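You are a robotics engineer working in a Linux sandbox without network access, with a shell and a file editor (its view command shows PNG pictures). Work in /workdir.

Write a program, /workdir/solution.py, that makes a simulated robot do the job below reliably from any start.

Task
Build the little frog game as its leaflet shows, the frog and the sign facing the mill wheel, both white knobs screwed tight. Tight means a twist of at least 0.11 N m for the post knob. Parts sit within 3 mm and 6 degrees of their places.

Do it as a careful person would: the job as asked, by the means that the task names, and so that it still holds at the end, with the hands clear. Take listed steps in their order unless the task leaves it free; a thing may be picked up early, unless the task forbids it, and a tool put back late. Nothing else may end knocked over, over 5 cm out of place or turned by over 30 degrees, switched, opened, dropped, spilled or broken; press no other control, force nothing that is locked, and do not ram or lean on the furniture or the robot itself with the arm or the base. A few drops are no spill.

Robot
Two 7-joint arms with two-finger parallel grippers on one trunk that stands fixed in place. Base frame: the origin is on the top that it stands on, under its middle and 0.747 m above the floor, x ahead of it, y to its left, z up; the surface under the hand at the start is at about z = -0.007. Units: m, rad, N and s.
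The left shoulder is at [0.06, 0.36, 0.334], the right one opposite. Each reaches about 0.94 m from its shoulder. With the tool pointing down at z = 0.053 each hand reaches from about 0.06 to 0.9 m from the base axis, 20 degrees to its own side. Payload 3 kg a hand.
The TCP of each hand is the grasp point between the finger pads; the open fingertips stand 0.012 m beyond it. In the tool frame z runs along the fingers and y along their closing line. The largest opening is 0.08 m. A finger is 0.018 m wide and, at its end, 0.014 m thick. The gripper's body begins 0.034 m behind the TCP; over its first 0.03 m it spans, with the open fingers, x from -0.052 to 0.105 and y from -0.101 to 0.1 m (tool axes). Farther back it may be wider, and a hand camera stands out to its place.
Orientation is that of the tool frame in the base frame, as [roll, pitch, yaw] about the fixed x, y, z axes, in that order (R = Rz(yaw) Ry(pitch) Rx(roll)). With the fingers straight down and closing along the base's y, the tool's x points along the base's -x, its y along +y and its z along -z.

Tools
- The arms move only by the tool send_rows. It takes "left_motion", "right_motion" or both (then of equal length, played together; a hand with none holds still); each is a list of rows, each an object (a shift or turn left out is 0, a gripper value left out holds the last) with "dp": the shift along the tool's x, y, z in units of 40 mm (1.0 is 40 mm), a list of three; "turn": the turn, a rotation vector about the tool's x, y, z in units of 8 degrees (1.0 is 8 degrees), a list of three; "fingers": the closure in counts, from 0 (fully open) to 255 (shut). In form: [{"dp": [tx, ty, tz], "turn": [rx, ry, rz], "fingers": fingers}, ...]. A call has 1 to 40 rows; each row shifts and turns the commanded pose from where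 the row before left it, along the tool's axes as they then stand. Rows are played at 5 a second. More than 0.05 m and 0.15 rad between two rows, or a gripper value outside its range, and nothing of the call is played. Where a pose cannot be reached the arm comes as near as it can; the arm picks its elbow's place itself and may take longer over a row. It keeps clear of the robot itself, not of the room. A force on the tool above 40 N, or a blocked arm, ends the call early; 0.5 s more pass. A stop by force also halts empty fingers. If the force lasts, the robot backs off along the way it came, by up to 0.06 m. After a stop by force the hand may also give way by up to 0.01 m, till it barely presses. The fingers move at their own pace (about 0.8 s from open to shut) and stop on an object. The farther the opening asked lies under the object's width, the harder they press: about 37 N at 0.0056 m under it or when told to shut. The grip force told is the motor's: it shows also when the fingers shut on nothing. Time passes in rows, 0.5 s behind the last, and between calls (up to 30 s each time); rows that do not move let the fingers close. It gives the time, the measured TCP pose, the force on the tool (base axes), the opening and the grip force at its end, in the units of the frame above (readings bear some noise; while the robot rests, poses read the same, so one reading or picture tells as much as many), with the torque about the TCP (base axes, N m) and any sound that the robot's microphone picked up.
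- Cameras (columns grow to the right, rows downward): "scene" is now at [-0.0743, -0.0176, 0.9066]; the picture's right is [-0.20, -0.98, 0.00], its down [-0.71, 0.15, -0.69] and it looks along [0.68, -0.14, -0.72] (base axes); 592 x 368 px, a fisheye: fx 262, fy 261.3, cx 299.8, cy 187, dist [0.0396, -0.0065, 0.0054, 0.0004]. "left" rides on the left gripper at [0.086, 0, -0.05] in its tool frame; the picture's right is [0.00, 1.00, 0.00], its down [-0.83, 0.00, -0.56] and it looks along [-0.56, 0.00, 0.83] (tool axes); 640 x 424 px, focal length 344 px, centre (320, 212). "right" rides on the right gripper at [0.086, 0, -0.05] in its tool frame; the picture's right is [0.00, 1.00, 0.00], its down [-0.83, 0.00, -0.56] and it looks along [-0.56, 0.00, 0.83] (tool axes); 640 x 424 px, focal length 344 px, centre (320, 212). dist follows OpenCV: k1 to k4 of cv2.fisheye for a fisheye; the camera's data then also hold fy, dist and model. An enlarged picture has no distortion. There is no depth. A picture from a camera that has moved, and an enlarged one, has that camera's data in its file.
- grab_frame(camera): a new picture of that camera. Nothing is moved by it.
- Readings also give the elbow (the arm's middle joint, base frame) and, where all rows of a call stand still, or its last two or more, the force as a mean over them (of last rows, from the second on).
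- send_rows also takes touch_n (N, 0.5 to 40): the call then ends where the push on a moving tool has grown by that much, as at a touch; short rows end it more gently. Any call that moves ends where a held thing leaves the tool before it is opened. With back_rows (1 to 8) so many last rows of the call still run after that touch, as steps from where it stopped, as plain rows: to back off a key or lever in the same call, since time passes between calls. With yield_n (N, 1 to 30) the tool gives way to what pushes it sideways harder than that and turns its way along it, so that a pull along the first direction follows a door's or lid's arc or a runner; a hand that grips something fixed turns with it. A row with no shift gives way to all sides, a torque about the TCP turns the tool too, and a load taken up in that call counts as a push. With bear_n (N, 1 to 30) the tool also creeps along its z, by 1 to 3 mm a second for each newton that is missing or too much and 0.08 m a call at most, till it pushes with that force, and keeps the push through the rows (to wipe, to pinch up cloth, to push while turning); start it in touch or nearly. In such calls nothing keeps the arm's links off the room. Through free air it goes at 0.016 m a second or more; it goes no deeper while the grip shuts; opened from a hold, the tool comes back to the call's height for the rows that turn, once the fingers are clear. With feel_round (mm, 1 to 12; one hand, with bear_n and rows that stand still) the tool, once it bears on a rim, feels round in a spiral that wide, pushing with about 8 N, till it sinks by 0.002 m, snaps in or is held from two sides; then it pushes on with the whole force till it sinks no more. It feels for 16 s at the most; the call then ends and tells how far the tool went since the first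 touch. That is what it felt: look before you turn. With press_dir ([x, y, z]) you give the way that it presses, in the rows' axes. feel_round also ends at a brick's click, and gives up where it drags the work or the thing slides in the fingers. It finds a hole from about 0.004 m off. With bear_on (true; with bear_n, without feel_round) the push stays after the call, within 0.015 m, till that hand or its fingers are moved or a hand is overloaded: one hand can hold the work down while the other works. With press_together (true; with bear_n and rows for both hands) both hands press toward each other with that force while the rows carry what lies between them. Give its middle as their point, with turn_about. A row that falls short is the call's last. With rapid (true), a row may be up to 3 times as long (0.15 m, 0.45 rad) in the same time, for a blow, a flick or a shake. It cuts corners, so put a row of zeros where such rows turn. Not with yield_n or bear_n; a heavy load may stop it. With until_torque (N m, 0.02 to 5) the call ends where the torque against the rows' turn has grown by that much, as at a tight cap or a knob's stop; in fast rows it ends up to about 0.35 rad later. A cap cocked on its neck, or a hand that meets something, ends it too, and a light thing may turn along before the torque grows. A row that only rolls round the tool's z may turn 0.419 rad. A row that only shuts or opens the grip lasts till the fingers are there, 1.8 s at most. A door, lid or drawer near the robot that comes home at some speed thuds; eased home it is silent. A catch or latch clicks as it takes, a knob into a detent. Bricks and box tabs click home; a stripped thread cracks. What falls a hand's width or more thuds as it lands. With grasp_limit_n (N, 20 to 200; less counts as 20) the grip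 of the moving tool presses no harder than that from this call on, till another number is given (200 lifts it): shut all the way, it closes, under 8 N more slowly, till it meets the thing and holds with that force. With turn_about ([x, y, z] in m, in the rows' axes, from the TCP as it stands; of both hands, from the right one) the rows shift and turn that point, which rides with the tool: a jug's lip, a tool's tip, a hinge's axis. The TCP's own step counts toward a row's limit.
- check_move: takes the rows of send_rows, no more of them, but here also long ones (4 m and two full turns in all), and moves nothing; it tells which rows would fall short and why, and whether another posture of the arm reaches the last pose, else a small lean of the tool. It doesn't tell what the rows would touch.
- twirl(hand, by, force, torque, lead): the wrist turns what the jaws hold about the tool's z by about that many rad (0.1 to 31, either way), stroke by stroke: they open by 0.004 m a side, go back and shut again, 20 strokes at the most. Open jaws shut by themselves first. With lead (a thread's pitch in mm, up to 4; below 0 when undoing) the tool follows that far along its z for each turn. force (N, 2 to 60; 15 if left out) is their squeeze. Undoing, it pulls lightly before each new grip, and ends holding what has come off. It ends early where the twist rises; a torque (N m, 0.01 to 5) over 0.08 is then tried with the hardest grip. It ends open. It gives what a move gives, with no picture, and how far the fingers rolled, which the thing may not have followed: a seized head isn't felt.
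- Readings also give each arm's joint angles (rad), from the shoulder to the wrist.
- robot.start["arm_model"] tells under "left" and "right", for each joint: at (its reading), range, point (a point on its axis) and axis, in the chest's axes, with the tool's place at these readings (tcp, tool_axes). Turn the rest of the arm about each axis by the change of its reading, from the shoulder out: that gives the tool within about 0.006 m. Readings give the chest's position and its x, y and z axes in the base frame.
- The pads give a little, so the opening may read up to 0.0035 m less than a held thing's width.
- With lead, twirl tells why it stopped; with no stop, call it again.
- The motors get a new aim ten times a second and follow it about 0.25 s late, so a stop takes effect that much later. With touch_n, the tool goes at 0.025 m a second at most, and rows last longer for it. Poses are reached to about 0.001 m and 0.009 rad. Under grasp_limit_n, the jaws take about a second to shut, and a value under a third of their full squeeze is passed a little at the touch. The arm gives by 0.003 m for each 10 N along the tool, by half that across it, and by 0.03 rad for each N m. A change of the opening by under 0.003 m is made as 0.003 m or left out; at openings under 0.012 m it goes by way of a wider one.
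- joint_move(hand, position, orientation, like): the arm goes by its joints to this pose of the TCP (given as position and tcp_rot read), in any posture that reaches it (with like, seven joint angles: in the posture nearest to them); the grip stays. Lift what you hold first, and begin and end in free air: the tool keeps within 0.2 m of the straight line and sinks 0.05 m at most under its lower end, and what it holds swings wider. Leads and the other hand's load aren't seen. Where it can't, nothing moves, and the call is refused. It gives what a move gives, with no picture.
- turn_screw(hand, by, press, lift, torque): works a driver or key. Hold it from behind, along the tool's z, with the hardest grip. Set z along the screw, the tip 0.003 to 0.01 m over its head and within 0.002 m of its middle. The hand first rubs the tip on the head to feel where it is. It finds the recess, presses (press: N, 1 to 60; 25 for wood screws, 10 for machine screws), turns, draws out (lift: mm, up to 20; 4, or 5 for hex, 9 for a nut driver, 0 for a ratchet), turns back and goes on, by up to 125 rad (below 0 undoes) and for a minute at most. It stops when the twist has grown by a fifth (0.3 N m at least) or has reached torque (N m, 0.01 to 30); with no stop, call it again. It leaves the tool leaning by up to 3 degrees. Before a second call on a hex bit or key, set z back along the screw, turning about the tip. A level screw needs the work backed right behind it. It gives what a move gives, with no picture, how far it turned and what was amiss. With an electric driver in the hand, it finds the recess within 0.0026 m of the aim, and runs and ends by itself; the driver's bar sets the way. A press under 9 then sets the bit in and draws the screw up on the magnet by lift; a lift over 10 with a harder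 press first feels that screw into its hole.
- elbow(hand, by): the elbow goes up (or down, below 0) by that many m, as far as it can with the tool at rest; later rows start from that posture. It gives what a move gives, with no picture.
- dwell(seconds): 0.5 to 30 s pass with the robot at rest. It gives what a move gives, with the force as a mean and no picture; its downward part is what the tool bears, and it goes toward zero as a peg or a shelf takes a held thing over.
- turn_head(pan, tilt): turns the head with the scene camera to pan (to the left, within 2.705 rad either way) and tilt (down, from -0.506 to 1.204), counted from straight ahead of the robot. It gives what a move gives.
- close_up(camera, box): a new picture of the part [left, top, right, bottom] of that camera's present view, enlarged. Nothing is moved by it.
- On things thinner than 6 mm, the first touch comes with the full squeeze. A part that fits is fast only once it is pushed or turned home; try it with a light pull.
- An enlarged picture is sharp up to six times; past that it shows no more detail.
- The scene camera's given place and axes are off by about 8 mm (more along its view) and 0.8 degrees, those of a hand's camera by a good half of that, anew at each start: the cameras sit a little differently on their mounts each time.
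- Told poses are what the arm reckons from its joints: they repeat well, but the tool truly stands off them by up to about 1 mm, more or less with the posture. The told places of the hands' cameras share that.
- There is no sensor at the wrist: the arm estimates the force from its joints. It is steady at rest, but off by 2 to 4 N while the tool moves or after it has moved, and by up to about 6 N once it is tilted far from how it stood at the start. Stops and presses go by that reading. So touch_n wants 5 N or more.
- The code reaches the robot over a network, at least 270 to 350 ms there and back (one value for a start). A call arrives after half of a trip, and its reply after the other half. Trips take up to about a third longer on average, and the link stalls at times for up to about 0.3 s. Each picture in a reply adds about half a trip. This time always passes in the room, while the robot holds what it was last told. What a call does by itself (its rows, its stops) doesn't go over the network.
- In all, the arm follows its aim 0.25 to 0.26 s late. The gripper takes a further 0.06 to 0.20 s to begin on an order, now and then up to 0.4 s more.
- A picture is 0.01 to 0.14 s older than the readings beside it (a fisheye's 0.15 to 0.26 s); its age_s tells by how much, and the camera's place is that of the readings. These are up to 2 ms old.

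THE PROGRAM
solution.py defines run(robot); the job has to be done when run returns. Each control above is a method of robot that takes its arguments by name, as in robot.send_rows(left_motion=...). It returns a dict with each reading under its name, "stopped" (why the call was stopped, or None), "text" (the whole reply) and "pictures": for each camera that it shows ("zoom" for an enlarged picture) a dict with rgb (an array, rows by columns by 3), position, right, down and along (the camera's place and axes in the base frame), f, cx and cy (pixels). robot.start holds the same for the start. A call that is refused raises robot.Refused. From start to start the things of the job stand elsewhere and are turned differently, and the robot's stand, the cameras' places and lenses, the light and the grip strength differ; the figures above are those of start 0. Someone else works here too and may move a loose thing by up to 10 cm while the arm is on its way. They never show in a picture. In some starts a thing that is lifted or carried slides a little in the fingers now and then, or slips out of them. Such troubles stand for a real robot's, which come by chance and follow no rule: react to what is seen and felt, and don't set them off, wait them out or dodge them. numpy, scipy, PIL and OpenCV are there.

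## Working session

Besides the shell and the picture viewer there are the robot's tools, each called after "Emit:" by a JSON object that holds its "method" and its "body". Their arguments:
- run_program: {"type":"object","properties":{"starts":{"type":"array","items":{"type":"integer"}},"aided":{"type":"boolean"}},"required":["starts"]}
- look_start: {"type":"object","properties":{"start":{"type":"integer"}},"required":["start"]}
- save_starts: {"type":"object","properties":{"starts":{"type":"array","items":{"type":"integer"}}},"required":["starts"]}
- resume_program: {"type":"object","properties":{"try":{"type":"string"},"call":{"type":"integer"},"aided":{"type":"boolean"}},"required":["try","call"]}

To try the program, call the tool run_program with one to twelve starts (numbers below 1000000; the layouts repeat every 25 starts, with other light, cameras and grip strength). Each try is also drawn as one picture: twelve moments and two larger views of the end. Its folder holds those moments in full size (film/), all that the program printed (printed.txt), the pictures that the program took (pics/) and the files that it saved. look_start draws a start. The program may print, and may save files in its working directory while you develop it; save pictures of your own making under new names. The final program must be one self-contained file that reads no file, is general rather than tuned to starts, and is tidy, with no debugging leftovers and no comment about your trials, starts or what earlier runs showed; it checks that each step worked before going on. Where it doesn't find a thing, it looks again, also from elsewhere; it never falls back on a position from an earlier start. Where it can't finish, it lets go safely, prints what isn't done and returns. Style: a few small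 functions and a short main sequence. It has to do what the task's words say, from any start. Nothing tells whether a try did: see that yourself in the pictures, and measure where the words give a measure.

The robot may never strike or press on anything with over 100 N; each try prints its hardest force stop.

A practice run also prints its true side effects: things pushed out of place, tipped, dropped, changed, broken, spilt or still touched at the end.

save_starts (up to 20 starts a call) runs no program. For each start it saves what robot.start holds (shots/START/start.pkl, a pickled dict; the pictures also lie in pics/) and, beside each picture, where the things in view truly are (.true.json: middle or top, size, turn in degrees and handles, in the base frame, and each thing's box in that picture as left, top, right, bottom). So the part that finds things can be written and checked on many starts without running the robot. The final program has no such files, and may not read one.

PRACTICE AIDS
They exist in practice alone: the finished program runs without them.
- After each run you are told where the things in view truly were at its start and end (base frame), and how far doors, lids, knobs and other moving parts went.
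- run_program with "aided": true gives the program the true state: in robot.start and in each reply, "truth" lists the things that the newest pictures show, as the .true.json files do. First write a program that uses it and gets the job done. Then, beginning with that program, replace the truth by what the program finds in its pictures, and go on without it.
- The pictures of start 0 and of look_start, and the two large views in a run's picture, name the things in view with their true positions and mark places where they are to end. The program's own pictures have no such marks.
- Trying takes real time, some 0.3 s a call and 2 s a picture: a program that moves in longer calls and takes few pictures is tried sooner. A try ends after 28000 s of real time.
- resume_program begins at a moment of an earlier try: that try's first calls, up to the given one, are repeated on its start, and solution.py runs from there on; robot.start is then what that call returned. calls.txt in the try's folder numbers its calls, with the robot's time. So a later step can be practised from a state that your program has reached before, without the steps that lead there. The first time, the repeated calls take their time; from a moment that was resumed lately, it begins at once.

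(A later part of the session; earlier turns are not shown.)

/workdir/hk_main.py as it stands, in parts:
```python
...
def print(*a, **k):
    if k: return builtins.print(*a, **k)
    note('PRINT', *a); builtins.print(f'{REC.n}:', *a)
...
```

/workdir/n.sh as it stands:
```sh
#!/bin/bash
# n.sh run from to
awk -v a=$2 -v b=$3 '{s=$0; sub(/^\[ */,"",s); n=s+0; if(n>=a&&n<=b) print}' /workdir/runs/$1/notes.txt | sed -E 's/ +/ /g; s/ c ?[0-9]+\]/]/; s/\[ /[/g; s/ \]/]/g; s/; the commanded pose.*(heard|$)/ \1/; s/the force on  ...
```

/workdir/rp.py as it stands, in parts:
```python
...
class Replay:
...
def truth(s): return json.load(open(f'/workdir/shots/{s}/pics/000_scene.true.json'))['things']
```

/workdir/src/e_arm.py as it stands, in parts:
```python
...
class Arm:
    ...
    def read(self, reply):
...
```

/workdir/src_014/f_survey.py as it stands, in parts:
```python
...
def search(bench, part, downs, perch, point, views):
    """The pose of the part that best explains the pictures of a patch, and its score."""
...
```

View /workdir/v/a.png

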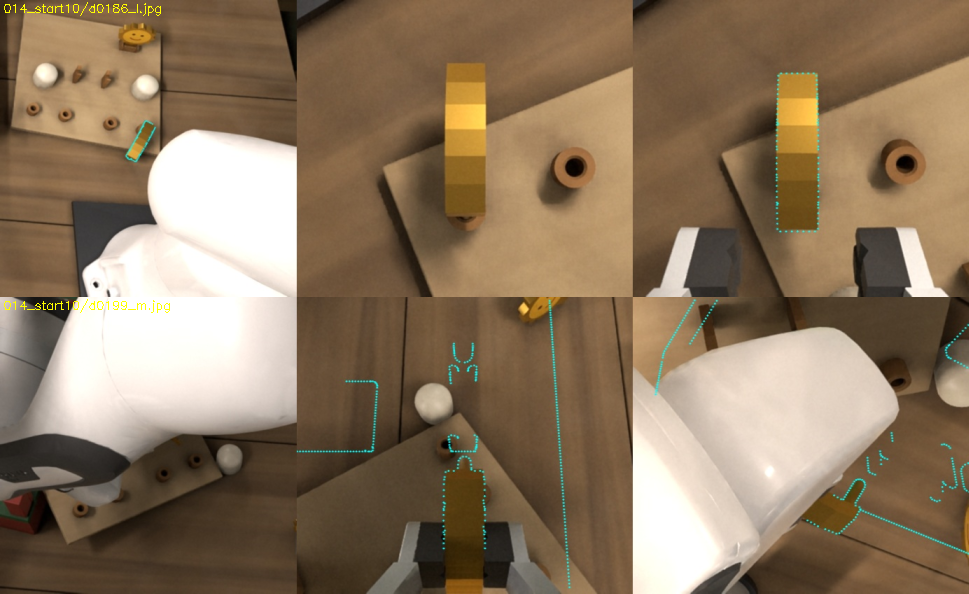

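```bash
cd /workdir && cat rp.py | head -60; cat > t5.py <<'E'
exec(open('rp.py').read())
import glob
out=[]
for d in sorted(glob.glob('runs/014_*')):
    r=Replay(d.split('/')[1]); L=r.log
    for n,e in L.items():
        if e[1]=='send_rows' and e[2].get('touch_n')==15 and L[n-1][1]=='send_rows':
            h=[k for k in e[2] if 'motion' in k][0].split('_')[0]
            out.append((round(e[3][h+'_ft_force'][2]-L[n-1][3][h+'_ft_force'][2],1), e[3][h+'_ft_force'][2]))
print(sorted(out))
E
python t5.py; ./n.sh 014_start6 36 136
```

```text
"""offline helpers: exec(open('rp.py').read())"""
import sys, glob, os, json
exec(''.join(open(f).read() for f in sorted(glob.glob('/workdir/src/*.py'))))
exec(open('/workdir/harness.py').read())
NOTES=sys.stdout
def sheet(ims,cols,name='v/a.png',s=1,crop=0):
    if crop: ims=[i[:,max(0,(i.shape[1]-crop)//2):(i.shape[1]+crop)//2] for i in ims]
    h=max(i.shape[0] for i in ims); w=max(i.shape[1] for i in ims);o=[]
    for i in ims:
        c=np.zeros((h,w,3),np.uint8); c[:i.shape[0],:i.shape[1]]=i;o.append(c)
    while len(o)%cols: o.append(np.zeros((h,w,3),np.uint8))
    g=np.vstack([np.hstack(o[i:i+cols]) for i in range(0,len(o),cols)])
    cv2.imwrite(name,g if s==1 else cv2.resize(g,None,fx=s,fy=s,interpolation=cv2.INTER_AREA))
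class Done(BaseException): pass
class Replay:
    class Refused(Exception): pass
    def __init__(self,run,n=None):
        self.dir=f'/workdir/runs/{run}'; d=pickle.load(open(self.dir+'/log.pkl','rb'))
        self.log={e[0]:e for e in d['log']}; self.snaps=d['snaps']; self.n0=min(self.log)
        self.n=self.n0 if n is None else n; self.t=0
        self.files=sorted(glob.glob(self.dir+'/pics/*.png'),key=lambda f:int(os.path.basename(f).split('_')[0]))
        self.files=[f for f in self.files if not os.path.basename(f).startswith('000')]
        withpics=[k for k,e in self.log.items() if k>self.n0 and isinstance(e[3],dict) and e[3].get('pictures')]
        self.file=dict(zip(withpics[::-1],self.files[::-1]))
        self.start=self.reply(self.n0) if self.n0==0 else {}
    def reply(self,n):
        r=dict(self.log[n][3])
        r['pictures']={k:{**p,'rgb':cv2.imread(self.file[n] if n else f'{self.dir}/pics/000_{k}.png')[:,:,::-1].copy()} for k,p in r.get('pictures',{}).items()}
        return r
    def view(self,n,mounts,doubt=1.2e-3):
        p=self.reply(n)['pictures']['zoom']; return View(p,told_pose(p)@mounts[self.log[n][2]['camera']],doubt)
    def __getattr__(self,name):
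        def call(**kw):
            self.n+=1
            if self.n not in self.log or self.log[self.n][1]!=name: raise Done(f'{self.n} {name}')
            return self.reply(self.n)
        return call
def bench_at(run,k):
    global REC
    r=Replay(run); s=r.snaps[k]; r.n=s['n']; REC=r
    return r,restore(r,s)
def truth(s): return json.load(open(f'/workdir/shots/{s}/pics/000_scene.true.json'))['things']
[(-6.5, -2.9), (-5.4, -3.9), (-5.1, -1.3), (-4.9, -5.1), (-4.8, -3.9), (-4.7, -3.0), (-4.6, -2.3), (-4.5, -3.0), (-4.3, -2.7), (-4.3, -1.4), (-3.9, -3.3), (-3.9, -1.3), (-3.6, -2.6), (-3.6, -1.1), (-3.5, -3.9), (-3.5, -3.8), (-3.4, -2.7), (-3.4, -1.9), (-3.3, -3.6), (-3.3, -1.5), (-3.2, -3.0), (-3.2, -2.5), (-3.1, -3.0), (-3.1, -1.3), (-3.0, -1.8), (-2.9, -1.4), (-2.7, -3.4), (-2.7, -2.5), (-2.6, -0.3), (-2.5, -3.4), (-2.4, -0.8), (-2.4, -0.3), (-2.3, -1.9), (-2.3, -1.3), (-2.3, -1.1), (-2.2, -3.8), (-2.2, -1.1), (-2.2, 0.6), (-2.1, -2.8), (-2.1, -1.7), (-2.1, -0.7), (-2.0, -2.9), (-2.0, -1.3), (-2.0, -0.4), (-2.0, 1.2), (-1.9, -1.7), (-1.9, -1.3), (-1.9, -0.8), (-1.9, -0.1), (-1.8, -2.1), (-1.7, -2.4), (-1.7, -1.4), (-1.7, -1.4), (-1.7, -1.2), (-1.7, -1.2), (-1.7, -0.2), (-1.7, 0.7), (-1.6, -0.5), (-1.4, -1.2), (-1.4, -0.9), (-1.4, -0.5), (-1.4, -0.3), (-1.4, -0.2), (-1.4, -0.2), (-1.4, 0.0), (-1.4, 0.5), (-1.4, 1.4), (-1.3, -0.8), (-1.3, -0.3), (-1.2, -2.0), (-1.2, -0.5), (-1.2, -0.3), (-1.1, -3.4), (-1.1, -1.6), (-1.1, -1.3), (-1.1, -0.6), (-1.1, 0.5), (-1.1, 0.9), (-1.1, 1.0), (-0.9, -1.5), (-0.9, -0.9), (-0.9, -0.3), (-0.9, 1.4), (-0.8, -1.2), (-0.8, -0.7), (-0.7, -1.7), (-0.7, 0.6), (-0.7, 1.2), (-0.6, -0.6), (-0.6, -0.1), (-0.6, 1.2), (-0.5, -0.2), (-0.5, 0.2), (-0.4, -0.6), (-0.4, 0.7), (-0.3, 0.8), (-0.2, -0.8), (-0.2, -0.2), (-0.2, -0.1), (-0.2, 0.0), (0.1,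 -0.1), (0.2, 1.9), (0.4, -0.8), (0.4, -0.3), (0.4, 1.4), (0.5, 0.6), (0.6, -0.8), (0.6, -0.5), (0.7, -0.1), (0.7, 1.5), (1.5, 0.2), (3.7, 1.6)]
[36 59s] at case [317.5 -2.5 -4.4] [0. 0. -80.3]
[36 59s] at sign [387. 283.3 5.6] [0.1 -0.6 -82.7]
[36 59s] at side panel [301.9 257.2 5.2] [-0.6 0.9 94.2]
[36 59s] at side panel [268. 267.5 4.7] [0.3 0.7 97.5]
[36 59s] at knob [299.6 -376.5 2.8] [-22.1 15.4 -145.1]
[36 59s] at knob [346.4 -188.2 4.8] [-1.8 -3.5 0.4]
[36 59s] at frog [445.1 -201.5 4.3] [0.3 0.1 -75.9]
[36 59s] at sun [424.6 -320.8 4.5] [4.1 -3.3 -90.2]
[36 59s] at mill wheel [347.9 -265.7 27.6] [-15.3 4.5 91.]
[36 59s] at bridge [274.4 -185.7 5.] [-0.3 -0.2 157.]
[36 59s] at bridge [263.9 -310.4 4.9] [0.3 0.2 93.9]
[36 59s] at leaflet [488.6 290.3 -4.4] [-0. 0. -86.]
[36 59s] at leaflet [577.6 -244.6 -4.4] [-0. -0. -84.]
[36 59s] at figure board [355.1 -264.5 -4.4] [-0. -0. -87.9]
[36 59s] at panel rack [328.3 276. -4.4] [0. -0. -82.6]
[36 59s] SNAP 0 frog
[42 59s] TAKE frog right cost 0.9 grip [0. -2. 28.] [180. 0. 0.] lean 0 open 69
[46 128s] look [446. -201.5 3.5] [0. 0. -75.9] ch [0.1 0.9 -0.9] [-0.4 -0.1 0.1] 0.81
[48 130s] look [445.4 -202.1 4.2] [0. 0. -75.8] ch [0.4 -0.7 0.7] [0. -0. 0.1] 0.78
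[51 139s] stop: row 7 (right hand): the held thing left the tool 
[51 139s] held 0.02
[51 139s] GOAL [352. 3.4 55.6] [0. 0. -80.3]
[52 143s] stop: row 17 (right hand): the force on the tool passed its limit at 40 N (the readings are from after the stop) 
[56 150s] watch left [486.2 162. 272.8] [-179.9 27.8 50.3]
[59 150s] meas [-1.5 2. 34.] [1.1 0.1 0.1] ch [0. 0. 0.] [0. 0. 0.] 0.22 60 
[59 150s] PRINT Trouble: the frog cannot be made out in the fingers.
[61 164s] LAY
[64 173s] stop: row 7 (right hand): TOUCH 
[70 183s] SNAP 1 frog
[77 183s] search frog 1 [0.48 -0.46] [486.6 -475. -4.5] [0.1 4.2 -150.4] 0.75
[77 183s] search frog 10 [0.48 -0.46] [486.6 -475. -4.5] [0.1 4.2 -150.4] 0.75
[78 183s] TAKE frog right cost 0.9 grip [0. 9. 24.] [180. 0. -90.] lean 4 open 56
[82 206s] look [483.8 -476.6 -4.3] [0. -0. -149.9] ch [3.4 0. -1.2] [-0.1 -4.2 0.5] 0.9
[84 208s] look [484. -476.7 -4.3] [0. 0. -149.7] ch [-0.2 0.2 0.] [0. 0. 0.2] 0.91
[87 216s] held 0.0385
[87 216s] GOAL [352. 3.5 55.7] [0. 0. -80.3]
[88 218s] stop: row 6 (right hand): the held thing left the tool 
[88 218s] PRINT Trouble: the frog slipped from the fingers.
[92 228s] SNAP 2 frog
[99 228s] search frog 1 [0.48 -0.46] [487.3 -482.1 -3.9] [-0.9 4.8 -133.6] 0.85
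[100 228s] TAKE frog right cost 1.1 grip [0. 9. 24.] [180. 0. 90.] lean 5 open 56
[104 240s] look [486.3 -483.8 -4.3] [0. 0. -134.1] ch [2.1 0.5 -1.8] [0.9 -4.8 -0.5] 0.81
[106 243s] look [486.3 -483.8 -4.3] [0. -0. -134.1] ch [-0.1 0. -0.] [-0. -0. -0.] 0.71
[109 251s] held 0.0385
[109 251s] GOAL [352. 3.4 55.7] [0. 0. -80.3]
[113 263s] watch left [530.4 215.8 310.8] [179.8 27.9 49.7]
[116 263s] meas [0.8 -0.3 25.8] [0.3 0.2 0.] ch [0.6 -0.7 -0.7] [0. 0.1 -0.1] 0.93 1 
[120 266s] meas [-0.7 0.3 8.7] [0.4 -0. 0.4] ch [-0.3 0.3 0.5] [0.2 -0.2 0.5] 0.95 1 
[122 270s] lower 1.5 True at [0.5 -0.1 2.2] [-0.1 -0.1 -0.1] F [-0.5, 0.2, 0.0]
[125 270s] meas [0.3 -0.2 1.8] [-0.6 -0.1 -0.6] ch [-0.2 -0.1 -0.3] [-0.5 0. -0.5] 0.9 1 
[126 273s] lower -2.0 True at [0.4 0.4 -0.2] [-0.1 -0.3 -0.2] F [-1.3, 0.3, 3.1]
[131 277s] sits frog [1.3 -1.2 -0.] [-0.2 -1.2 0.5] 0.56 2 
[136 293s] SNAP 3 mill wheel
```

```bash
cd /workdir && for d in runs/01[0-4]_*; do grep -A12 "TAKE frog" $d/notes.txt | grep -E "TAKE frog|held|left the tool|slipped" | sed -E 's/ +/ /g; s/ c ?[0-9]+\]/]/; s/cost.*grip//; s/; the comm.*//; s/send_rows stopped in//; s/\[ *[0-9]+ [0-9]+s\]//; s/the held thing//; s/PRINT Trouble: the frog//; s/TAKE frog//' | tr '\n' ' ' | sed "s|^|${d#runs/} |" | cut -c1-260; echo; done
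```

```text
011_start0   right  [ 0. -2. 28.] [180. 0. 0.] lean 0 open 69  held 0.0529 

011_start3   right  [ 0. -2. 33.] [180. 0. 180.] lean 16 open 69   right  [-0.8 -2. 27.9] [180. -15. 0.] lean 17 open 69  held 0.0527 

011_start9   right  [ 0. 4. 27.] [180. 0. -90.] lean 1 open 55  held 0.0386 

012_start1   right  [ 0. -2. 28.] [180. 0. 0.] lean 1 open 69  held 0.0527 

012_start10   right  [ 0. -2. 28.] [180. 0. 0.] lean 2 open 69  held 0.0527 

012_start11   right  [ 0. 4. 27.] [180. 0. 90.] lean 15 open 55  held 0.0382  stop:  row 3 (right hand):  left the tool   slipped from the fingers.   left  [ 0. 4.8 26.9] [180. -15. -90.] lean 4 open 55  held 0.0386 

012_start2   left  [ 0. -2. 28.] [180. 0. 180.] lean 0 open 64  held 0.0527 

012_start4   left  [-0.8 -2. 27.9] [180. 15. 180.] lean 13 open 69  held 0.053 

012_start5   right  [ 0. 4. 27.] [180. 0. 90.] lean 0 open 55  held 0.0386 

012_start6   right  [ 0. -2. 28.] [180. 0. 0.] lean 0 open 69  held 0.0525 

012_start7   right  [ 0. 4. 27.] [180. 0. 90.] lean 1 open 55  held 0.0367   right  [ 0. 7. 24.] [90. 90. 0.] lean 9 open 55  held 0.0385   right  [ 0. 6.6 25.5] [180. 60. 90.] lean 21 open 55  held 0.0384   right  [ 0. 7. 24.] [90. 90. 0.] lean 9 open 55  hel

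012_start8   left  [ 0. -2. 33.] [180. 0. 180.] lean 25 open 69  held 0.0525 




014_start0   right  [ 0. -2. 28.] [180. 0. 0.] lean 0 open 69  held 0.0529 

014_start10   right  [ 0. -2. 28.] [180. 0. 0.] lean 2 open 69  held 0.0527 

014_start11   right  [ 0. 9. 24.] [180. 0. 90.] lean 15 open 56  held 0.0384 

014_start2   left  [ 0. -2. 28.] [180. 0. 180.] lean 1 open 64  held 0.0527 

014_start3   right  [ 0. -2. 33.] [180. 0. 180.] lean 16 open 69  held 0.0527 

014_start5   right  [ 0. 9. 24.] [180. 0. 90.] lean 1 open 56  held 0.039 

014_start6   right  [ 0. -2. 28.] [180. 0. 0.] lean 0 open 69  stop:  row 7 (right hand):  left the tool  held 0.02   right  [ 0. 9. 24.] [180. 0. -90.] lean 4 open 56  held 0.0385  stop:  row 6 (right hand):  left the tool   slipped from the fingers.   right 

014_start7   right  [ 0. 9. 24.] [180. 0. 90.] lean 1 open 56  held 0.0385  stop:  row 24 (right hand):  left the tool   slipped from the fingers.   right  [ 0. -2. 28.] [180. 0. 0.] lean 3 open 69  held 0.0528 

014_start8   left  [ 0. -2. 33.] [180. 0. 180.] lean 25 open 69  held 0.0526 
```

```bash
cd /workdir && cat > t6.py <<'E'
import glob,re,numpy as np,collections
S=collections.defaultdict(list)
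for d in sorted(glob.glob('runs/01[1-9]_*')+glob.glob('runs/0[2-9]*')):
    try: L=open(d+'/notes.txt').read().splitlines()
    except: continue
    k=None
    for l in L:
        m=re.search(r'TAKE (\w+)',l)
        if m: k=m.group(1)
        if ' meas ' in l and k:
            v=[float(x) for x in re.findall(r'-?\d+\.?\d*',l.split('ch')[1])]
            S[k].append((round(np.linalg.norm(v[:3])),round(np.linalg.norm(v[3:6]))));k=None
for k,v in S.items(): print(k,len(v),sorted(v,key=lambda a:-a[1]-a[0])[:7])
E
python t6.py; ./n.sh 014_start2 466 680 | grep -v -E "search|lower|watch" | cut -c1-150
```

```text
frog 24 [(3, 7), (1, 6), (1, 5), (4, 1), (2, 1), (1, 2), (2, 1)]
mill 21 [(7, 1), (2, 1), (2, 1), (3, 0), (2, 0), (2, 0), (2, 0)]
bridge 41 [(15, 26), (2, 10), (3, 7), (2, 7), (2, 7), (3, 6), (5, 3)]
side 38 [(19, 0), (9, 4), (5, 5), (7, 2), (5, 0), (5, 0), (4, 0)]
sign 31 [(7, 1), (5, 1), (5, 1), (5, 0), (5, 0), (4, 0), (3, 1)]
sun 16 [(42, 51), (3, 5), (3, 4), (2, 4), (2, 4), (3, 0), (1, 1)]
knob 31 [(5, 3), (2, 3), (2, 2), (3, 1), (2, 1), (2, 1), (2, 1)]
[466 906s] SNAP 10 sun
[473 906s] TAKE sun right cost 1.0 grip [0. 0. 53.] [180. 0. 180.] lean 7 open 24
[478 926s] look [405.8 -274. 4.2] [-6.5 0.7 94.1] ch [-0.9 0.5 -5.4] [0.4 0.1 -2.3] 0.53
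[480 928s] look [406.1 -277.6 -0.1] [-6.7 8. 94.6] ch [-3.6 0.4 -4.4] [-0.1 7.2 1.3] 0.64
[483 936s] held 0.008
[483 936s] GOAL [428.5 42. 156.5] [0. 0. 90.6]
[490 945s] meas [-36.4 -0. 53.1] [-0.4 50.6 -0.3] ch [-36.4 0.1 21.4] [-0.1 50.7 -0.] 0.56 60 
[490 945s] PRINT Trouble: the sun has swung too far in the fingers.
[491 954s] LAY
[494 963s] stop: row 14 (right hand): TOUCH 
[502 972s] sits frog [0.4 0.2 0.] [1.1 -0.8 1.] 0.76 2 
[505 972s] sits mill wheel [0. 0.4 -0.1] [-14.8 0.6 0.5] 0.9 3 
[508 972s] sits bridge [0.3 -0. 0.5] [0.3 -0.3 -0.1] 0.93 1 
[511 972s] sits bridge [-0.6 -0.1 0.4] [0.1 0.1 0.] 0.88 1 
[514 972s] sits side panel [1. 0.2 0.1] [-0.3 -0. -0.2] 0.98 1 
[517 972s] sits side panel [-0.8 0. 0.3] [0. -0.1 0.1] 0.98 1 
[520 972s] sits sign [-0.6 -0. 0.3] [0.2 0.1 0.1] 0.92 1 
[520 972s] SNAP 11 sun
[529 972s] TAKE sun right cost 0.9 grip [0. 0. 62.] [180. 0. 0.] lean 0 open 24
[533 1004s] look [394. -460.4 -1.6] [-0. 0. 180.] ch [-0.4 -0.1 -0.] [-0.1 -0. 0.2] 0.95
[535 1007s] look [393.9 -460.4 -1.6] [0. 0. 179.9] ch [0.1 0. 0.] [0. 0. -0.1] 0.93
[538 1015s] held 0.0075
[538 1015s] GOAL [427.8 41.8 156.7] [0.2 0.1 -89.3]
[545 1025s] meas [0.6 0.3 31.4] [-0.2 0.3 -0.1] ch [1.1 0.1 -1.9] [-0. 0.1 0.] 0.84 1 
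[549 1028s] meas [0.2 -0.3 15.] [-0.1 0.3 -0.] ch [-0. 0.4 -0.1] [0. 0. 0.] 0.88 1 
[554 1033s] meas [-0.8 -0.3 7.8] [-0.2 0.4 -0.1] ch [-0.4 -0.3 0.3] [-0. 0.1 0.] 0.86 1 
[560 1040s] sits sun [0.3 0. 0.4] [-0.1 -0.6 0.] 0.85 1 
[564 1053s] SNAP 12 knob
[570 1053s] TAKE knob right cost 1.0 grip [0. 0. 24.] [180. 0. 45.] lean 1 open 48
[575 1080s] look [328.5 -144.5 8.1] [0. -0. -140.6] ch [0.5 0.3 -0.] [-1.1 -0.3 -0.] 0.93
[577 1083s] look [328.5 -144.6 7.7] [0. 0. -140.6] ch [0.1 0.1 -0.5] [0. 0. -0.] 0.93
[580 1091s] held 0.0307
[580 1091s] GOAL [429.4 -76.7 158.4] [0. 0. -149.5]
[587 1100s] meas [-1.5 -0.6 31.9] [-0. 0.9 0.1] ch [-1.6 -0.5 -0.1] [0.1 0.9 0.] 0.79 1 
[591 1104s] meas [-0.1 0.1 15.] [0. 0. 0.1] ch [-0.1 0.4 0.5] [-0.1 -0.1 0.] 0.89 1 
[593 1108s] stop: row 4 (right hand): TOUCH 
[596 1108s] meas [0.1 0. 6.4] [-0.1 0.4 0.1] ch [-0.5 -0.2 -0.4] [-0.1 0.4 -0.] 0.94 1 
[603 1164s] twirl 12.008 5 [0.4283, -0.0771, 0.181]
[605 1216s] twirl 12.008 5 [0.4288, -0.0771, 0.179]
[607 1268s] twirl 12.008 5 [0.4285, -0.0771, 0.1811]
[609 1296s] twirl 3.334 3 [0.4282, -0.0774, 0.1818]
[609 1296s] stop: twirl the twist at the wrist rose to the torque asked for
[611 1332s] twirl 2.164 5 [0.428, -0.0773, 0.182]
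[611 1332s] stop: twirl the twist at the wrist rose to the torque asked for
[615 1334s] sits knob [0.3 -0.2 0.4] [-0. -0.4 0.] 0.96 1 
[620 1349s] SNAP 13 knob
[623 1349s] PRINT Trouble: the knob cannot be gripped.
[627 1349s] sits frog [0.2 0.2 0.] [0.9 -0.4 0.7] 0.77 2 
[630 1349s] sits mill wheel [-0.1 0.4 0.] [-14.8 0.7 0.5] 0.89 3 
[633 1349s] sits bridge [0.2 -0.3 0.5] [-0.1 -0.2 -0.1] 0.92 1 
[636 1349s] sits bridge [-0.6 -0.1 0.4] [0. 0.1 0.] 0.92 1 
[639 1349s] sits side panel [0.7 0.1 0.] [-0.4 -0.1 -0.2] 0.98 1 
[642 1349s] sits side panel [-0.3 -0. 0.1] [-0. -0. 0.1] 0.98 1 
[645 1349s] sits sign [-0.7 0. 0.3] [0.3 -0. 0.] 0.89 1 
[648 1349s] sits sun [0.2 0.6 0.1] [-0.1 0.1 0.1] 0.84 1 
[651 1349s] sits knob [-0. -0.2 0.1] [0.3 0.4 0.] 0.95 1 
[651 1349s] SNAP 14 knob
[655 1349s] TAKE knob left cost 8.2 grip [2.5 -2. 15.9] [178. -41.9 -38.2] lean 40 open 48
[660 1417s] look [222.2 -272.9 -1.6] [0. 0. -140.5] ch [-0.5 -0.2 -0.7] [-2.3 -0.5 0.] 0.88
[662 1420s] look [222.2 -272.8 -1.6] [0. 0. -140.5] ch [-0.1 -0.1 0.] [0. -0. 0.] 0.91
[665 1428s] held 0.0312
[665 1428s] LAY
[668 1439s] stop: row 15 (left hand): TOUCH 
[673 1450s] SNAP 15 knob
[677 1450s] TAKE knob left cost 0.8 grip [0. 0. 24.] [180. 0. -105.] lean 0 open 48
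```

```bash
cd /workdir && ls shots | tr '\n' ' '; cat > t7.py <<'E'
exec(open('rp.py').read())
for s in sorted(map(int,os.listdir('shots'))):
    T=truth(s)
    if s==0: print([t['name'] for t in T]); print(T[0])
    P={t['name']:t for t in T}
    g=lambda t: np.array(t.get('middle') or t.get('top'))*1000
    rack=[t for t in T if 'rack' in t['name']][0]; board=[t for t in T if 'board' in t['name']][0]
    def rel(t,b):
        a=np.radians(b['turn']); R=np.array([[np.cos(a),np.sin(a)],[-np.sin(a),np.cos(a)]])
        return (*np.round(R@(g(t)-g(b))[:2]).astype(int).tolist(), round((t.get('turn',0)-b['turn']+90)%180-90))
    print(s,[rel(t,rack) for t in T if 'side' in t['name'] or t['name'].startswith('sign')],[rel(t,board) for t in T if any(k in t['name'] for k in('bridge','knob','sun','wheel')) or t['name']=='frog'])
E
python t7.py
```

```text
0 1 10 11 2 3 4 5 6 7 8 9 ['frog game case', 'sign panel', 'side panel', 'side panel', 'brass frog', 'brass bridge', 'brass bridge', 'mill wheel', 'brass sun', 'post knob', 'post knob', 'pump piston leaflet', 'frog game leaflet', 'figure board', 'panel rack']
{'name': 'frog game case', 'centre': [0.376, 0.093, 0.078], 'size': [0.26, 0.24, 0.171], 'yaw': -92.0, 'tilt': 0, 'foot_top_z': [-0.007, 0.164], 'box': [201, 219, 284, 309]}Traceback (most recent call last):
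  File "/workdir/t7.py", line 11, in <module>
    print(s,[rel(t,rack) for t in T if 'side' in t['name'] or t['name'].startswith('sign')],[rel(t,board) for t in T if any(k in t['name'] for k in('bridge','knob','sun','wheel')) or t['name']=='frog'])
             ~~~^^^^^^^^
  File "/workdir/t7.py", line 9, in rel
    a=np.radians(b['turn']); R=np.array([[np.cos(a),np.sin(a)],[-np.sin(a),np.cos(a)]])
                 ~^^^^^^^^
KeyError: 'turn'
```

```bash
cd /workdir && sed -i "s/t.get('middle') or t.get('top')/t['centre']/; s/'turn'/'yaw'/g; s/=='frog'/=='brass frog'/; /s==0/d" t7.py && python t7.py; for d in runs/014_* runs/012_start1 runs/012_start4 runs/011_start9; do echo -n "${d#runs/} "; grep -E " at (side|sign|panel rack)" $d/notes.txt | sed -E 's/.*at //; s/ +/ /g; s/\[ /[/g; s/side panel/P/; s/panel rack/R/' | tr '\n' ' '; echo; done
```

```text
0 [(0, 60, 0), (0, -60, 0), (0, 0, 0)] [(-55, 58, 0), (-24, -73, -27), (108, -71, 15), (0, -5, 0), (55, 65, 0), (-99, -87, -5), (119, 37, 86)]
014_start0 sign [455.7 360.5 2.3] [0.3 -0.1 -92.3] P [396. 363. 2.6] [1.4 -0.1 -92.2] P [335.6 365.2 2.2] [0.3 -0.2 -92.2] R [397.2 362.6 -6.8] [-0. -0. -92.2] 
014_start10 sign [417.9 254.1 1.3] [0.3 -0.1 -91.6] P [297.3 257.5 1.7] [0.1 -0.3 -91.6] P [357.3 255.7 1.5] [0.3 -0.4 -91.7] R [358.4 255.7 -9.4] [-0. -0. -91.6] 
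014_start11 sign [367.5 423.5 3.4] [0. -0.1 -74.2] P [309.8 407.5 3.3] [-0.4 0.1 105.8] P [252. 391. 3.4] [-0.2 0.1 105.9] R [312.4 406.3 -4.6] [0. -0. -74.2] 
014_start2 sign [395.9 314.2 7. ] [0.4 -0.1 -89.6] P [367.7 290.9 6.8] [0.7 -0.3 -92.5] P [275.4 313.4 6.8] [0.1 -0.3 -89.6] R [337. 315.3 -1.6] [0. -0. -89.6] 
014_start3 sign [373.4 295.5 0.8] [0. -0.1 -83.7] P [254.2 282.6 0.9] [-0.1 -0.3 -83.7] P [313.7 289.2 1.1] [-0.1 0.2 96.4] R [314.1 288.9 -8. ] [0. -0. -83.7] 
014_start5 sign [400.1 375.4 0.8] [0.1 -0.2 -83. ] P [340.4 367.8 1. ] [-0.4 0.2 97.1] P [280.9 360.4 1. ] [-0.3 0.3 97.1] R [341.9 369.5 -8. ] [-0. -0. -82.9] 
014_start6 sign [387. 283.3 5.6] [0.1 -0.6 -82.7] P [301.9 257.2 5.2] [-0.6 0.9 94.2] P [268. 267.5 4.7] [0.3 0.7 97.5] R [328.3 276. -4.4] [0. -0. -82.6] 
014_start7 sign [409.8 366.9 1.2] [0.4 -0.3 -91.3] P [349.2 368.5 1.1] [-0.1 0.4 88.6] P [289.5 369.8 1.5] [0.2 -0.2 -91.3] R [349.2 368.3 -8.4] [0. -0. -91.2] 
014_start8 sign [417.9 367. 1.1] [0.2 -0.7 -77.1] P [300.9 339.9 0.5] [0. -0.8 -76.9] P [359.4 353.7 1. ] [-0.6 0.7 102.9] R [361.4 354.1 -8.3] [0. -0. -76.9] 
012_start1 sign [427.6 245.3 7.5] [0.4 -0.1 -89.3] P [396.1 248. 7.7] [0.6 -0.5 -89.5] P [307.2 243.5 7.6] [0.2 -0.1 -89.3] R [369.2 244. -2.3] [-0. -0. -89.2] 
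012_start4 sign [381. 350.5 4.6] [-0. -0.3 -83.5] P [261.7 337.1 4.3] [0.1 0.3 96.6] P [321.4 344. 4.4] [0.4 -0.2 -83.5] R [323.3 341.7 -3.2] [0. -0. -83.5] 
011_start9 sign [411.9 333.5 2.9] [0. -0.4 -83.7] P [352.4 327.1 3. ] [0.6 -0.4 -83.7] P [292.9 320.4 2.5] [-0.3 0.4 96.4] R [353.1 328.1 -6.2] [-0. -0. -83.8] Traceback (most recent call last):
  File "/workdir/t7.py", line 6, in <module>
    rack=[t for t in T if 'rack' in t['name']][0]; board=[t for t in T if 'board' in t['name']][0]
         ~~~~~~~~~~~~~~~~~~~~~~~~~~~~~~~~~~~~~^^^
IndexError: list index out of range
```

```bash
cd /workdir && cat > t7.py <<'E'
exec(open('rp.py').read())
for s in sorted(map(int,os.listdir('shots'))):
    T=truth(s)
    g=lambda t: np.array(t['centre'])*1000
    rack=[t for t in T if 'sign' in t['name']][0]; board=[t for t in T if 'board' in t['name']] or [t for t in T if 'wheel' in t['name']]
    def rel(t,b):
        a=np.radians(b['yaw']); R=np.array([[np.cos(a),np.sin(a)],[-np.sin(a),np.cos(a)]])
        return (*np.round(R@(g(t)-g(b))[:2]).astype(int).tolist(), round((t.get('yaw',0)-b['yaw']+90)%180-90))
    print(s,*[rel(t,rack) for t in T if 'side' in t['name']],'|',*[t['name'].split()[1][:2]+str(rel(t,board[0])).replace(' ','')+(f"t{t['tilt']}" if t['tilt'] else '') for t in T if board and (any(k in t['name'] for k in('bridge','knob','sun','wheel')) or t['name']=='brass frog')])
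E
python t7.py
```

```text
0 (0, -120, 0) (0, -60, 0) | fr(-55,58,0) br(-24,-73,-27) br(108,-71,15)t97 wh(0,-5,0)t15 su(55,65,0) kn(-99,-87,-5) kn(119,37,86)t22
1 (0, -120, 0) (-3, -31, 0) | fr(-55,58,0) br(-86,-59,44) br(54,-71,0) wh(0,-6,0)t15 su(54,64,0) kn(-3,-88,-87) kn(71,10,-16)
2 (1, -120, 0) (23, -27, -2) | fr(-55,58,0) br(-16,-75,50) br(91,-68,3)t11 wh(0,-5,0)t15 su(55,65,0) kn(-78,-4,0) kn(42,-114,-4)t22
3 (0, -120, 0) (1, -60, 0) | fr(-38,112,70)t16 br(-92,-26,-2)t90 br(116,-104,85) wh(0,-6,0)t15 su(55,66,0) kn(-58,2,84) kn(102,18,78)
4 (-1, -121, 0) (0, -60, 0) | fr(-73,112,-41)t15 br(-22,-83,9) br(53,-87,-7) wh(1,-5,0)t15 su(55,65,0) kn(-77,-5,0) kn(98,1,34)
5 (0, -120, 0) (0, -60, 0) | fr(-56,93,-44) br(-84,-60,11) br(21,-105,61)t12 wh(0,-5,0)t15 su(55,65,0) kn(-78,-5,0) kn(78,-4,0)
6 (-1, -120, 0) (14, -88, -4) | fr(-61,92,12) br(-83,-76,65) br(41,-90,2) wh(0,-5,0)t15 su(55,65,0) kn(-78,-4,0) kn(116,-58,63)t27
7 (0, -120, 0) (0, -60, 0) | fr(-24,87,86) br(-54,-70,0) br(89,-109,-14) wh(0,-5,0)t15 su(55,66,0) kn(-65,-32,-3) kn(77,12,-68)
8 (0, -119, 0) (0, -59, 0) | fr(-34,113,89)t25 br(11,-148,42)t90 br(89,104,-27) wh(-1,-6,0)t15 su(54,65,0) kn(-93,-37,4) kn(117,12,52)t24
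9 (-2, -120, 0) (0, -59, 0) | fr(-82,88,-64) br(-79,-71,-89) br(55,-69,0) wh(0,-6,0)t15 su(55,65,0) kn(-78,-5,0) kn(50,112,20)t26
10 (1, -120, 0) (1, -60, 0) | fr(-80,98,67) br(-85,-80,-71) br(68,-94,68)t10 wh(0,-6,0)t15 su(56,64,0) kn(-66,-15,19) kn(79,-6,0)
11 (-1, -119, 0) (0, -59, 0) | fr(-31,111,-56)t16 br(-54,-85,7) br(109,-83,67) wh(0,-5,0)t15 su(55,65,0) kn(-86,-31,-90) kn(116,26,60)t26
```

```bash
cd /workdir && cat src/c_vision.py; cat ed.py
```

```text
# ---------------------------------------------------------------- matching outlines to pictures

def likeness(rgb, colour):
    """How much each pixel looks like the colour; a clear edge is a drop by about one."""
    r, g, b = np.moveaxis(np.log(rgb + 6), -1, 0)
    name = COLOURS[colour]
    if name == "yellow":
        warm = rgb[..., :2].min(-1)
        glare = np.maximum(warm - 210, 0) / 18
        return (np.minimum(r, g) - b) / 0.5 + (warm - rgb[..., 2]) / 80 + glare
    if name == "white":
        return (b - 0.6 * np.maximum(r, g)) / 0.3
    if name == "pale":
        return (g + b) / 0.6
    return (g - r) / 0.35 if name == "green" else (r - g) / 0.35


class View:
    """A picture, the pose of the camera that took it, and by how much that may be off."""

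    def __init__(self, picture, pose, doubt=0.3 * MM):
        self.rgb = cv2.GaussianBlur(picture["rgb"].astype(np.float32), (0, 0), 0.8)
        self.f, self.centre = picture["f"], np.array([picture["cx"], picture["cy"]]) - 0.5
        self.size = np.array(self.rgb.shape[1::-1])
        self.pose, self.doubt = pose, doubt

    def project(self, points):
        local = apply(inv(self.pose), points)
        depth = np.maximum(local[..., 2], 1e-3)
        return local[..., :2] / depth[..., None] * self.f + self.centre, depth

    def shows(self, pixels, border=4):
        return ((pixels > border) & (pixels < self.size - 1 - border)).all(-1)

    def sample(self, pixels):
        return cv2.remap(self.rgb, pixels.astype(np.float32), None, cv2.INTER_LINEAR,
                         borderMode=cv2.BORDER_REPLICATE)


def outline(shape, pose, view, others=(), limit=500):
    """Points, outward directions and colours of the body's visible colour borders."""
    eye = view.pose[:3, 3]
    points = apply(pose, shape.edges[:, 0])
    along, first, second = np.moveaxis(shape.edges[:, 1:] @ pose[:3, :3].T, 1, 0)
    rays = points - eye
    rim = (np.sum(first * rays, 1) < 0) != (np.sum(second * rays, 1) < 0)
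    pixels, depth = view.project(points)
    pick = np.flatnonzero(rim & view.shows(pixels) & (shape.edge_colours != COLOURS.index("plain")))
    cells = np.round(pixels[pick] / view.f * np.median(depth) / (1.2 * MM)) @ (1, 1e4)
    pick = pick[np.sort(np.unique(cells, return_index=True)[1])]
    pick = pick[::len(pick) // limit + 1]
    points, colours = points[pick], shape.edge_colours[pick]
    outward = unit(np.cross(along[pick], rays[pick]))
    outward *= np.sign(np.sum(outward * (first + second)[pick], 1))[:, None]
    reach = np.linalg.norm(rays[pick], axis=1)
    beside = unit(rays[pick] + outward * np.maximum(0.6 * MM, 2 * reach / view.f)[:, None])
    nearest, behind = shape.hits(pose, eye, beside)
    for other, place in others:
        distance, colour = other.hits(place, eye, beside)
        behind = np.where(distance < nearest, colour, behind)
        nearest = np.minimum(distance, nearest)
    seen = (nearest > reach - 2 * MM) & (behind != colours)
    return points[seen], outward[seen], colours[seen]


def match_edges(view, points, outward, colours, reach):
    """How far outward of each outline point the picture's edge lies, and how clear that is."""
    pixels, depth = view.project(points)
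    normal = view.project(points + outward * MM)[0] - pixels
    scale = np.linalg.norm(normal, axis=1) / MM
    normal = unit(normal)
    span = reach * np.median(scale)
    stride = max(1.0, span / 16)
    steps = np.arange(-int(span / stride) - 5, int(span / stride) + 6) * stride
    lines = pixels[:, None] + normal[:, None] * steps[:, None]
    across = (normal[:, ::-1] * (1.5, -1.5))[:, None]
    profile = sum(view.sample(lines + k * across) for k in (-1, 0, 1)) / 3
    like = np.zeros(profile.shape[:2])
    for colour in set(colours):
        like[colours == colour] = likeness(profile[colours == colour], colour)
    drop = np.clip(like[:, :-6] - like[:, 6:], 0, 1)
    change = np.linalg.norm(profile[:, 3:-1] - profile[:, 1:-3], axis=2)
    contrast = np.sqrt(change[:, 1:-1] / (change.max(1, keepdims=True) + 1e-6))
    peak = (change[:, 1:-1] >= change[:, :-2]) & (change[:, 1:-1] >= change[:, 2:])
    merit = peak * contrast * (0.1 + drop) * np.exp(-0.5 * (steps[3:-3] / max(span, 2)) ** 2)
    rows, best = np.arange(len(points)), merit.argmax(1)
    before, at, after = (change[rows, best + k] for k in range(3))
    fine = np.clip((after - before) / (2 * (2 * at - before - after) + 1e-6), -0.5, 0.5)
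    offset = (steps[3:-3][best] + fine * stride) / scale
    return offset, drop[rows, best] * peak[rows, best], np.maximum(0.25 * MM, 0.6 * depth / view.f)


def solve_step(slopes, offset, clear, noise, reach, moved, stiffness):
    """A least-squares step that pays little heed to edges which disagree with the rest."""
    step = np.zeros(len(moved))
    for width in (reach, reach / 2, reach / 4):
        misfit = (offset - slopes @ step) / np.maximum(width, noise)
        weight = clear / (1 + misfit ** 2) ** 2 / (noise ** 2 + width ** 2) / 6
        step = np.linalg.solve(slopes.T * weight @ slopes + np.diag(stiffness),
                               slopes.T * weight @ offset - stiffness * moved)
    return step


def agreement(shape, pose, view, others=()):
    """For each visible outline point, whether it lies on a clear edge."""
    points, outward, colours = outline(shape, pose, view, others)
    if len(points) < 12:
        return np.zeros(0)
    offset, clear, noise = match_edges(view, points, outward, colours, MM)
    return np.minimum(1, 2 * clear) * (abs(offset) < 2.5 * noise)


FREE = (0.02, 0.02, 0.02, 0.5, 0.5, 0.5)
LEVEL = (0.02, 0.02, 0.02, 1e-4, 1e-4, 0.5)
ON_TABLE = (0.03, 0.03, 1e-4, 1e-4, 1e-4, 0.3)


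def refine(shape, start, views, others=(), reach=6 * MM, slack=FREE, pivot=None):
    """Moves a pose, within its slack about a pivot in the body, till the outline lies on edges.

    Gives the new pose and the share of the visible outline that the pictures bear out.
    """
    pivot = frame(shape.middle) if pivot is None else pivot
    axes = (start @ pivot)[:3, :3]
    slack = np.minimum(slack, (1, 1, 1, 1, 1, 1e-4 if shape.turned else 1))
    stiffness = 1 / np.square(np.r_[slack, np.repeat([view.doubt for view in views], 3)])
    moved, seen = np.zeros(len(stiffness)), [start] * len(views)
    for reach in np.geomspace(reach, 1.2 * MM, 2 + int(2.5 * np.log(reach / MM))):
        rows = []
        for own, view, place in zip(np.eye(len(views)), views, seen):
            points, outward, colours = outline(shape, place, view, others)
            if len(points):
                levers = np.cross(points - (place @ pivot)[:3, 3], outward)
                found = match_edges(view, points, outward, colours, reach)
                rows.append(np.column_stack([outward @ axes, levers @ axes, np.kron(own, outward), *found]))
        if not rows:
            return start, 0.0
        rows = np.vstack(rows)
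        moved += solve_step(rows[:, :-3], *rows[:, -3:].T, reach, moved, stiffness)
        pose = start @ pivot @ twist(moved[:6]) @ inv(pivot)
        seen = [frame(own) @ pose for own in moved[6:].reshape(-1, 3)]
    marks = np.concatenate([agreement(shape, place, view, others) for view, place in zip(views, seen)])
    return pose, marks.sum() / (len(marks) + 5)


def best_fit(fits):
    return max(fits, key=lambda fit: fit[1], default=(None, 0.0))


def in_plain_sight(points, eye, others, colour=None):
    """Which points are neither hidden by the other bodies nor seen against a piece of that colour."""
    free = np.ones(len(points), bool)
    for other, place in others:
        distance, behind = other.hits(place, eye[:3, 3], unit(points - eye[:3, 3]))
        free &= (distance > np.linalg.norm(points - eye[:3, 3], axis=1)) & (behind != colour)
    return free


def share_in_sight(shape, pose, eyes, others):
    points = apply(pose, shape.cloud[::len(shape.cloud) // 100 + 1])
    return max(in_plain_sight(points, eye, others, shape.colours[0]).mean() for eye in eyes)


def lettered_side_front(pose, views, others):
    """The sign's pose, turned round if need be so that its red lettering faces along its -y."""
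    verdict = 0.0
    for view in views:
        toward = unit(apply(inv(pose), view.pose[:3, 3]) - SIGN.shape.middle)[1]
        points = apply(pose, np.mgrid[-60:61:3, 5:6, 33:66:3].reshape(3, -1).T * (MM, np.sign(toward) * MM, MM))
        pixels = view.project(points[in_plain_sight(points, view.pose, others)])[0]
        pixels = pixels[view.shows(pixels)]
        if len(pixels) > 100 and abs(toward) > 0.15:
            redness = likeness(view.sample(pixels[None]), COLOURS.index("red"))
            lettered = np.mean(redness > np.percentile(redness, 30) + 0.6) > 0.08
            verdict += len(pixels) * (-toward if lettered else toward)
    return pose if verdict >= 0 else pose @ turn("z", 180)


# ---------------------------------------------------------------- searching the table

BEARINGS = 16


def edge_maps(view, colour, grain):
    """For each outward direction, how clear an edge of the colour lies within grain pixels."""
    like = cv2.GaussianBlur(likeness(view.rgb, colour), (0, 0), 0.8)
    slope = -np.dstack(np.gradient(like)[::-1])
    strength = np.clip(5 * np.linalg.norm(slope, axis=2) - 0.2, 0, 1)
    angles = np.arange(BEARINGS) * 2 * np.pi / BEARINGS
    facing = np.maximum(unit(slope) @ np.float32([np.cos(angles), np.sin(angles)]), 0) ** 6
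    disc = cv2.getStructuringElement(cv2.MORPH_ELLIPSE, (int(grain * 0.5) * 2 + 1,) * 2)
    return np.array([cv2.GaussianBlur(cv2.dilate(strength * facing[..., k], disc), (0, 0), grain / 4)
                     for k in range(BEARINGS)])


def look_up(image, view, points, *layer):
    pixels = np.clip(view.project(points)[0].round().astype(int), 0, view.size - 1)
    return image[(*layer, pixels[..., 1], pixels[..., 0])]


def coloured_spots(views, colour, region, grain):
    """The points of a grid at which every picture shows the colour."""
    axes = [np.arange(low, high + grain / 2, grain) for low, high in region]
    spots = np.stack(np.meshgrid(*axes), -1).reshape(-1, 3)
    for view in views:
        like = likeness(view.rgb, colour)
        mask = cv2.dilate(np.uint8(like > np.percentile(like, 45) + 0.8), np.ones((5, 5)))
        spots = spots[view.shows(view.project(spots)[0]) & (look_up(mask, view, spots) > 0)]
    return spots


@functools.cache
def any_way_up(kind):
    """Directions in a part, such that one of them points nearly down however it lies."""
    heights = np.array([apply(twin, box(*kind.shape.bounds.T)) - kind.shape.middle for twin in kind.twins])
    downs = np.array([-Z])
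    for down in unit(ball(1, 72)):
        if abs((heights @ downs.T).transpose(2, 0, 1) - heights[0] @ down).max(2).min() > 6 * MM + kind.shape.grain:
            downs = np.vstack([downs, down])
    return downs


def attitudes(downs, step):
    """Orientations that have one of the given body directions pointing down."""
    for down in downs:
        rest = frame(axes=Rotation.align_vectors([(0, 0, -1)], [unit(np.array(down, float))])[0].as_matrix())
        yield from (turn("z", yaw) @ rest for yaw in np.arange(0, 360, step))


def vote(shape, pose, shifts, view, maps):
    """How well the outline meets the edges when the body is moved by each of the shifts."""
    points, outward, colours = outline(shape, pose, view, limit=250)
    pick = np.flatnonzero(colours == shape.colours[0])
    pick = pick[::len(pick) // 50 + 1]
    points, outward = points[pick], outward[pick]
    du, dv = (view.project(points + outward * MM)[0] - view.project(points)[0]).T
    bearings = np.round(np.arctan2(dv, du) / (2 * np.pi) * BEARINGS).astype(int) % BEARINGS
    return look_up(maps, view, points + shifts[:, None], bearings).sum(1) / (len(points) + 2)


def guesses(shape, downs, views, spots, floors, perch=10 * MM):
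    """Rough poses, best first, with the body's core at a spot and its underside at most perch over the floor."""
    if not len(spots):
        return []
    middle, found = spots.mean(0), []
    maps = [edge_maps(view, shape.colours[0], shape.grain * view.f / view.project(middle)[1]) for view in views]
    for attitude in attitudes(downs, np.degrees(1.7 * shape.grain / shape.radius)):
        attitude = attitude @ frame(-shape.core)
        gap = spots[:, 2] + apply(attitude, shape.cloud)[:, 2].min() - floors
        near = spots[abs(gap - perch / 2) < perch / 2 + MM + shape.grain / 2]
        if len(near):
            centre = near.mean(0)
            votes = sum(vote(shape, frame(centre) @ attitude, near - centre, *pair) for pair in zip(views, maps))
            for _ in range(4):
                best = votes.argmax()
                found.append((votes[best], frame(near[best]) @ attitude))
                votes[np.linalg.norm(near - near[best], axis=1) < 6 * shape.grain] = 0
    return [pose for votes, pose in sorted(found, key=lambda pair: -pair[0]) if votes > 0.2 * len(views)]
def sub(f,a,b,n=1):
    f='/workdir/'+f; s=open(f).read(); assert s.count(a)==n,(f,s.count(a),a[:60]); open(f,'w').write(s.replace(a,b))
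def fn(f,name,new):
    """replace a top-level def/class (or method, by indentation)"""
    import re
    f='/workdir/'+f; s=open(f).read()
    m=re.search(r'^( *)(def|class) '+name+r'\b.*\n((\1 +.*|)\n)*',s,re.M); assert m,name
    old=m.group(0); tail=old[len(old.rstrip('\n')):]
    open(f,'w').write(s[:m.start()]+(new.strip('\n')+tail if new.strip() else '')+s[m.end():])
```

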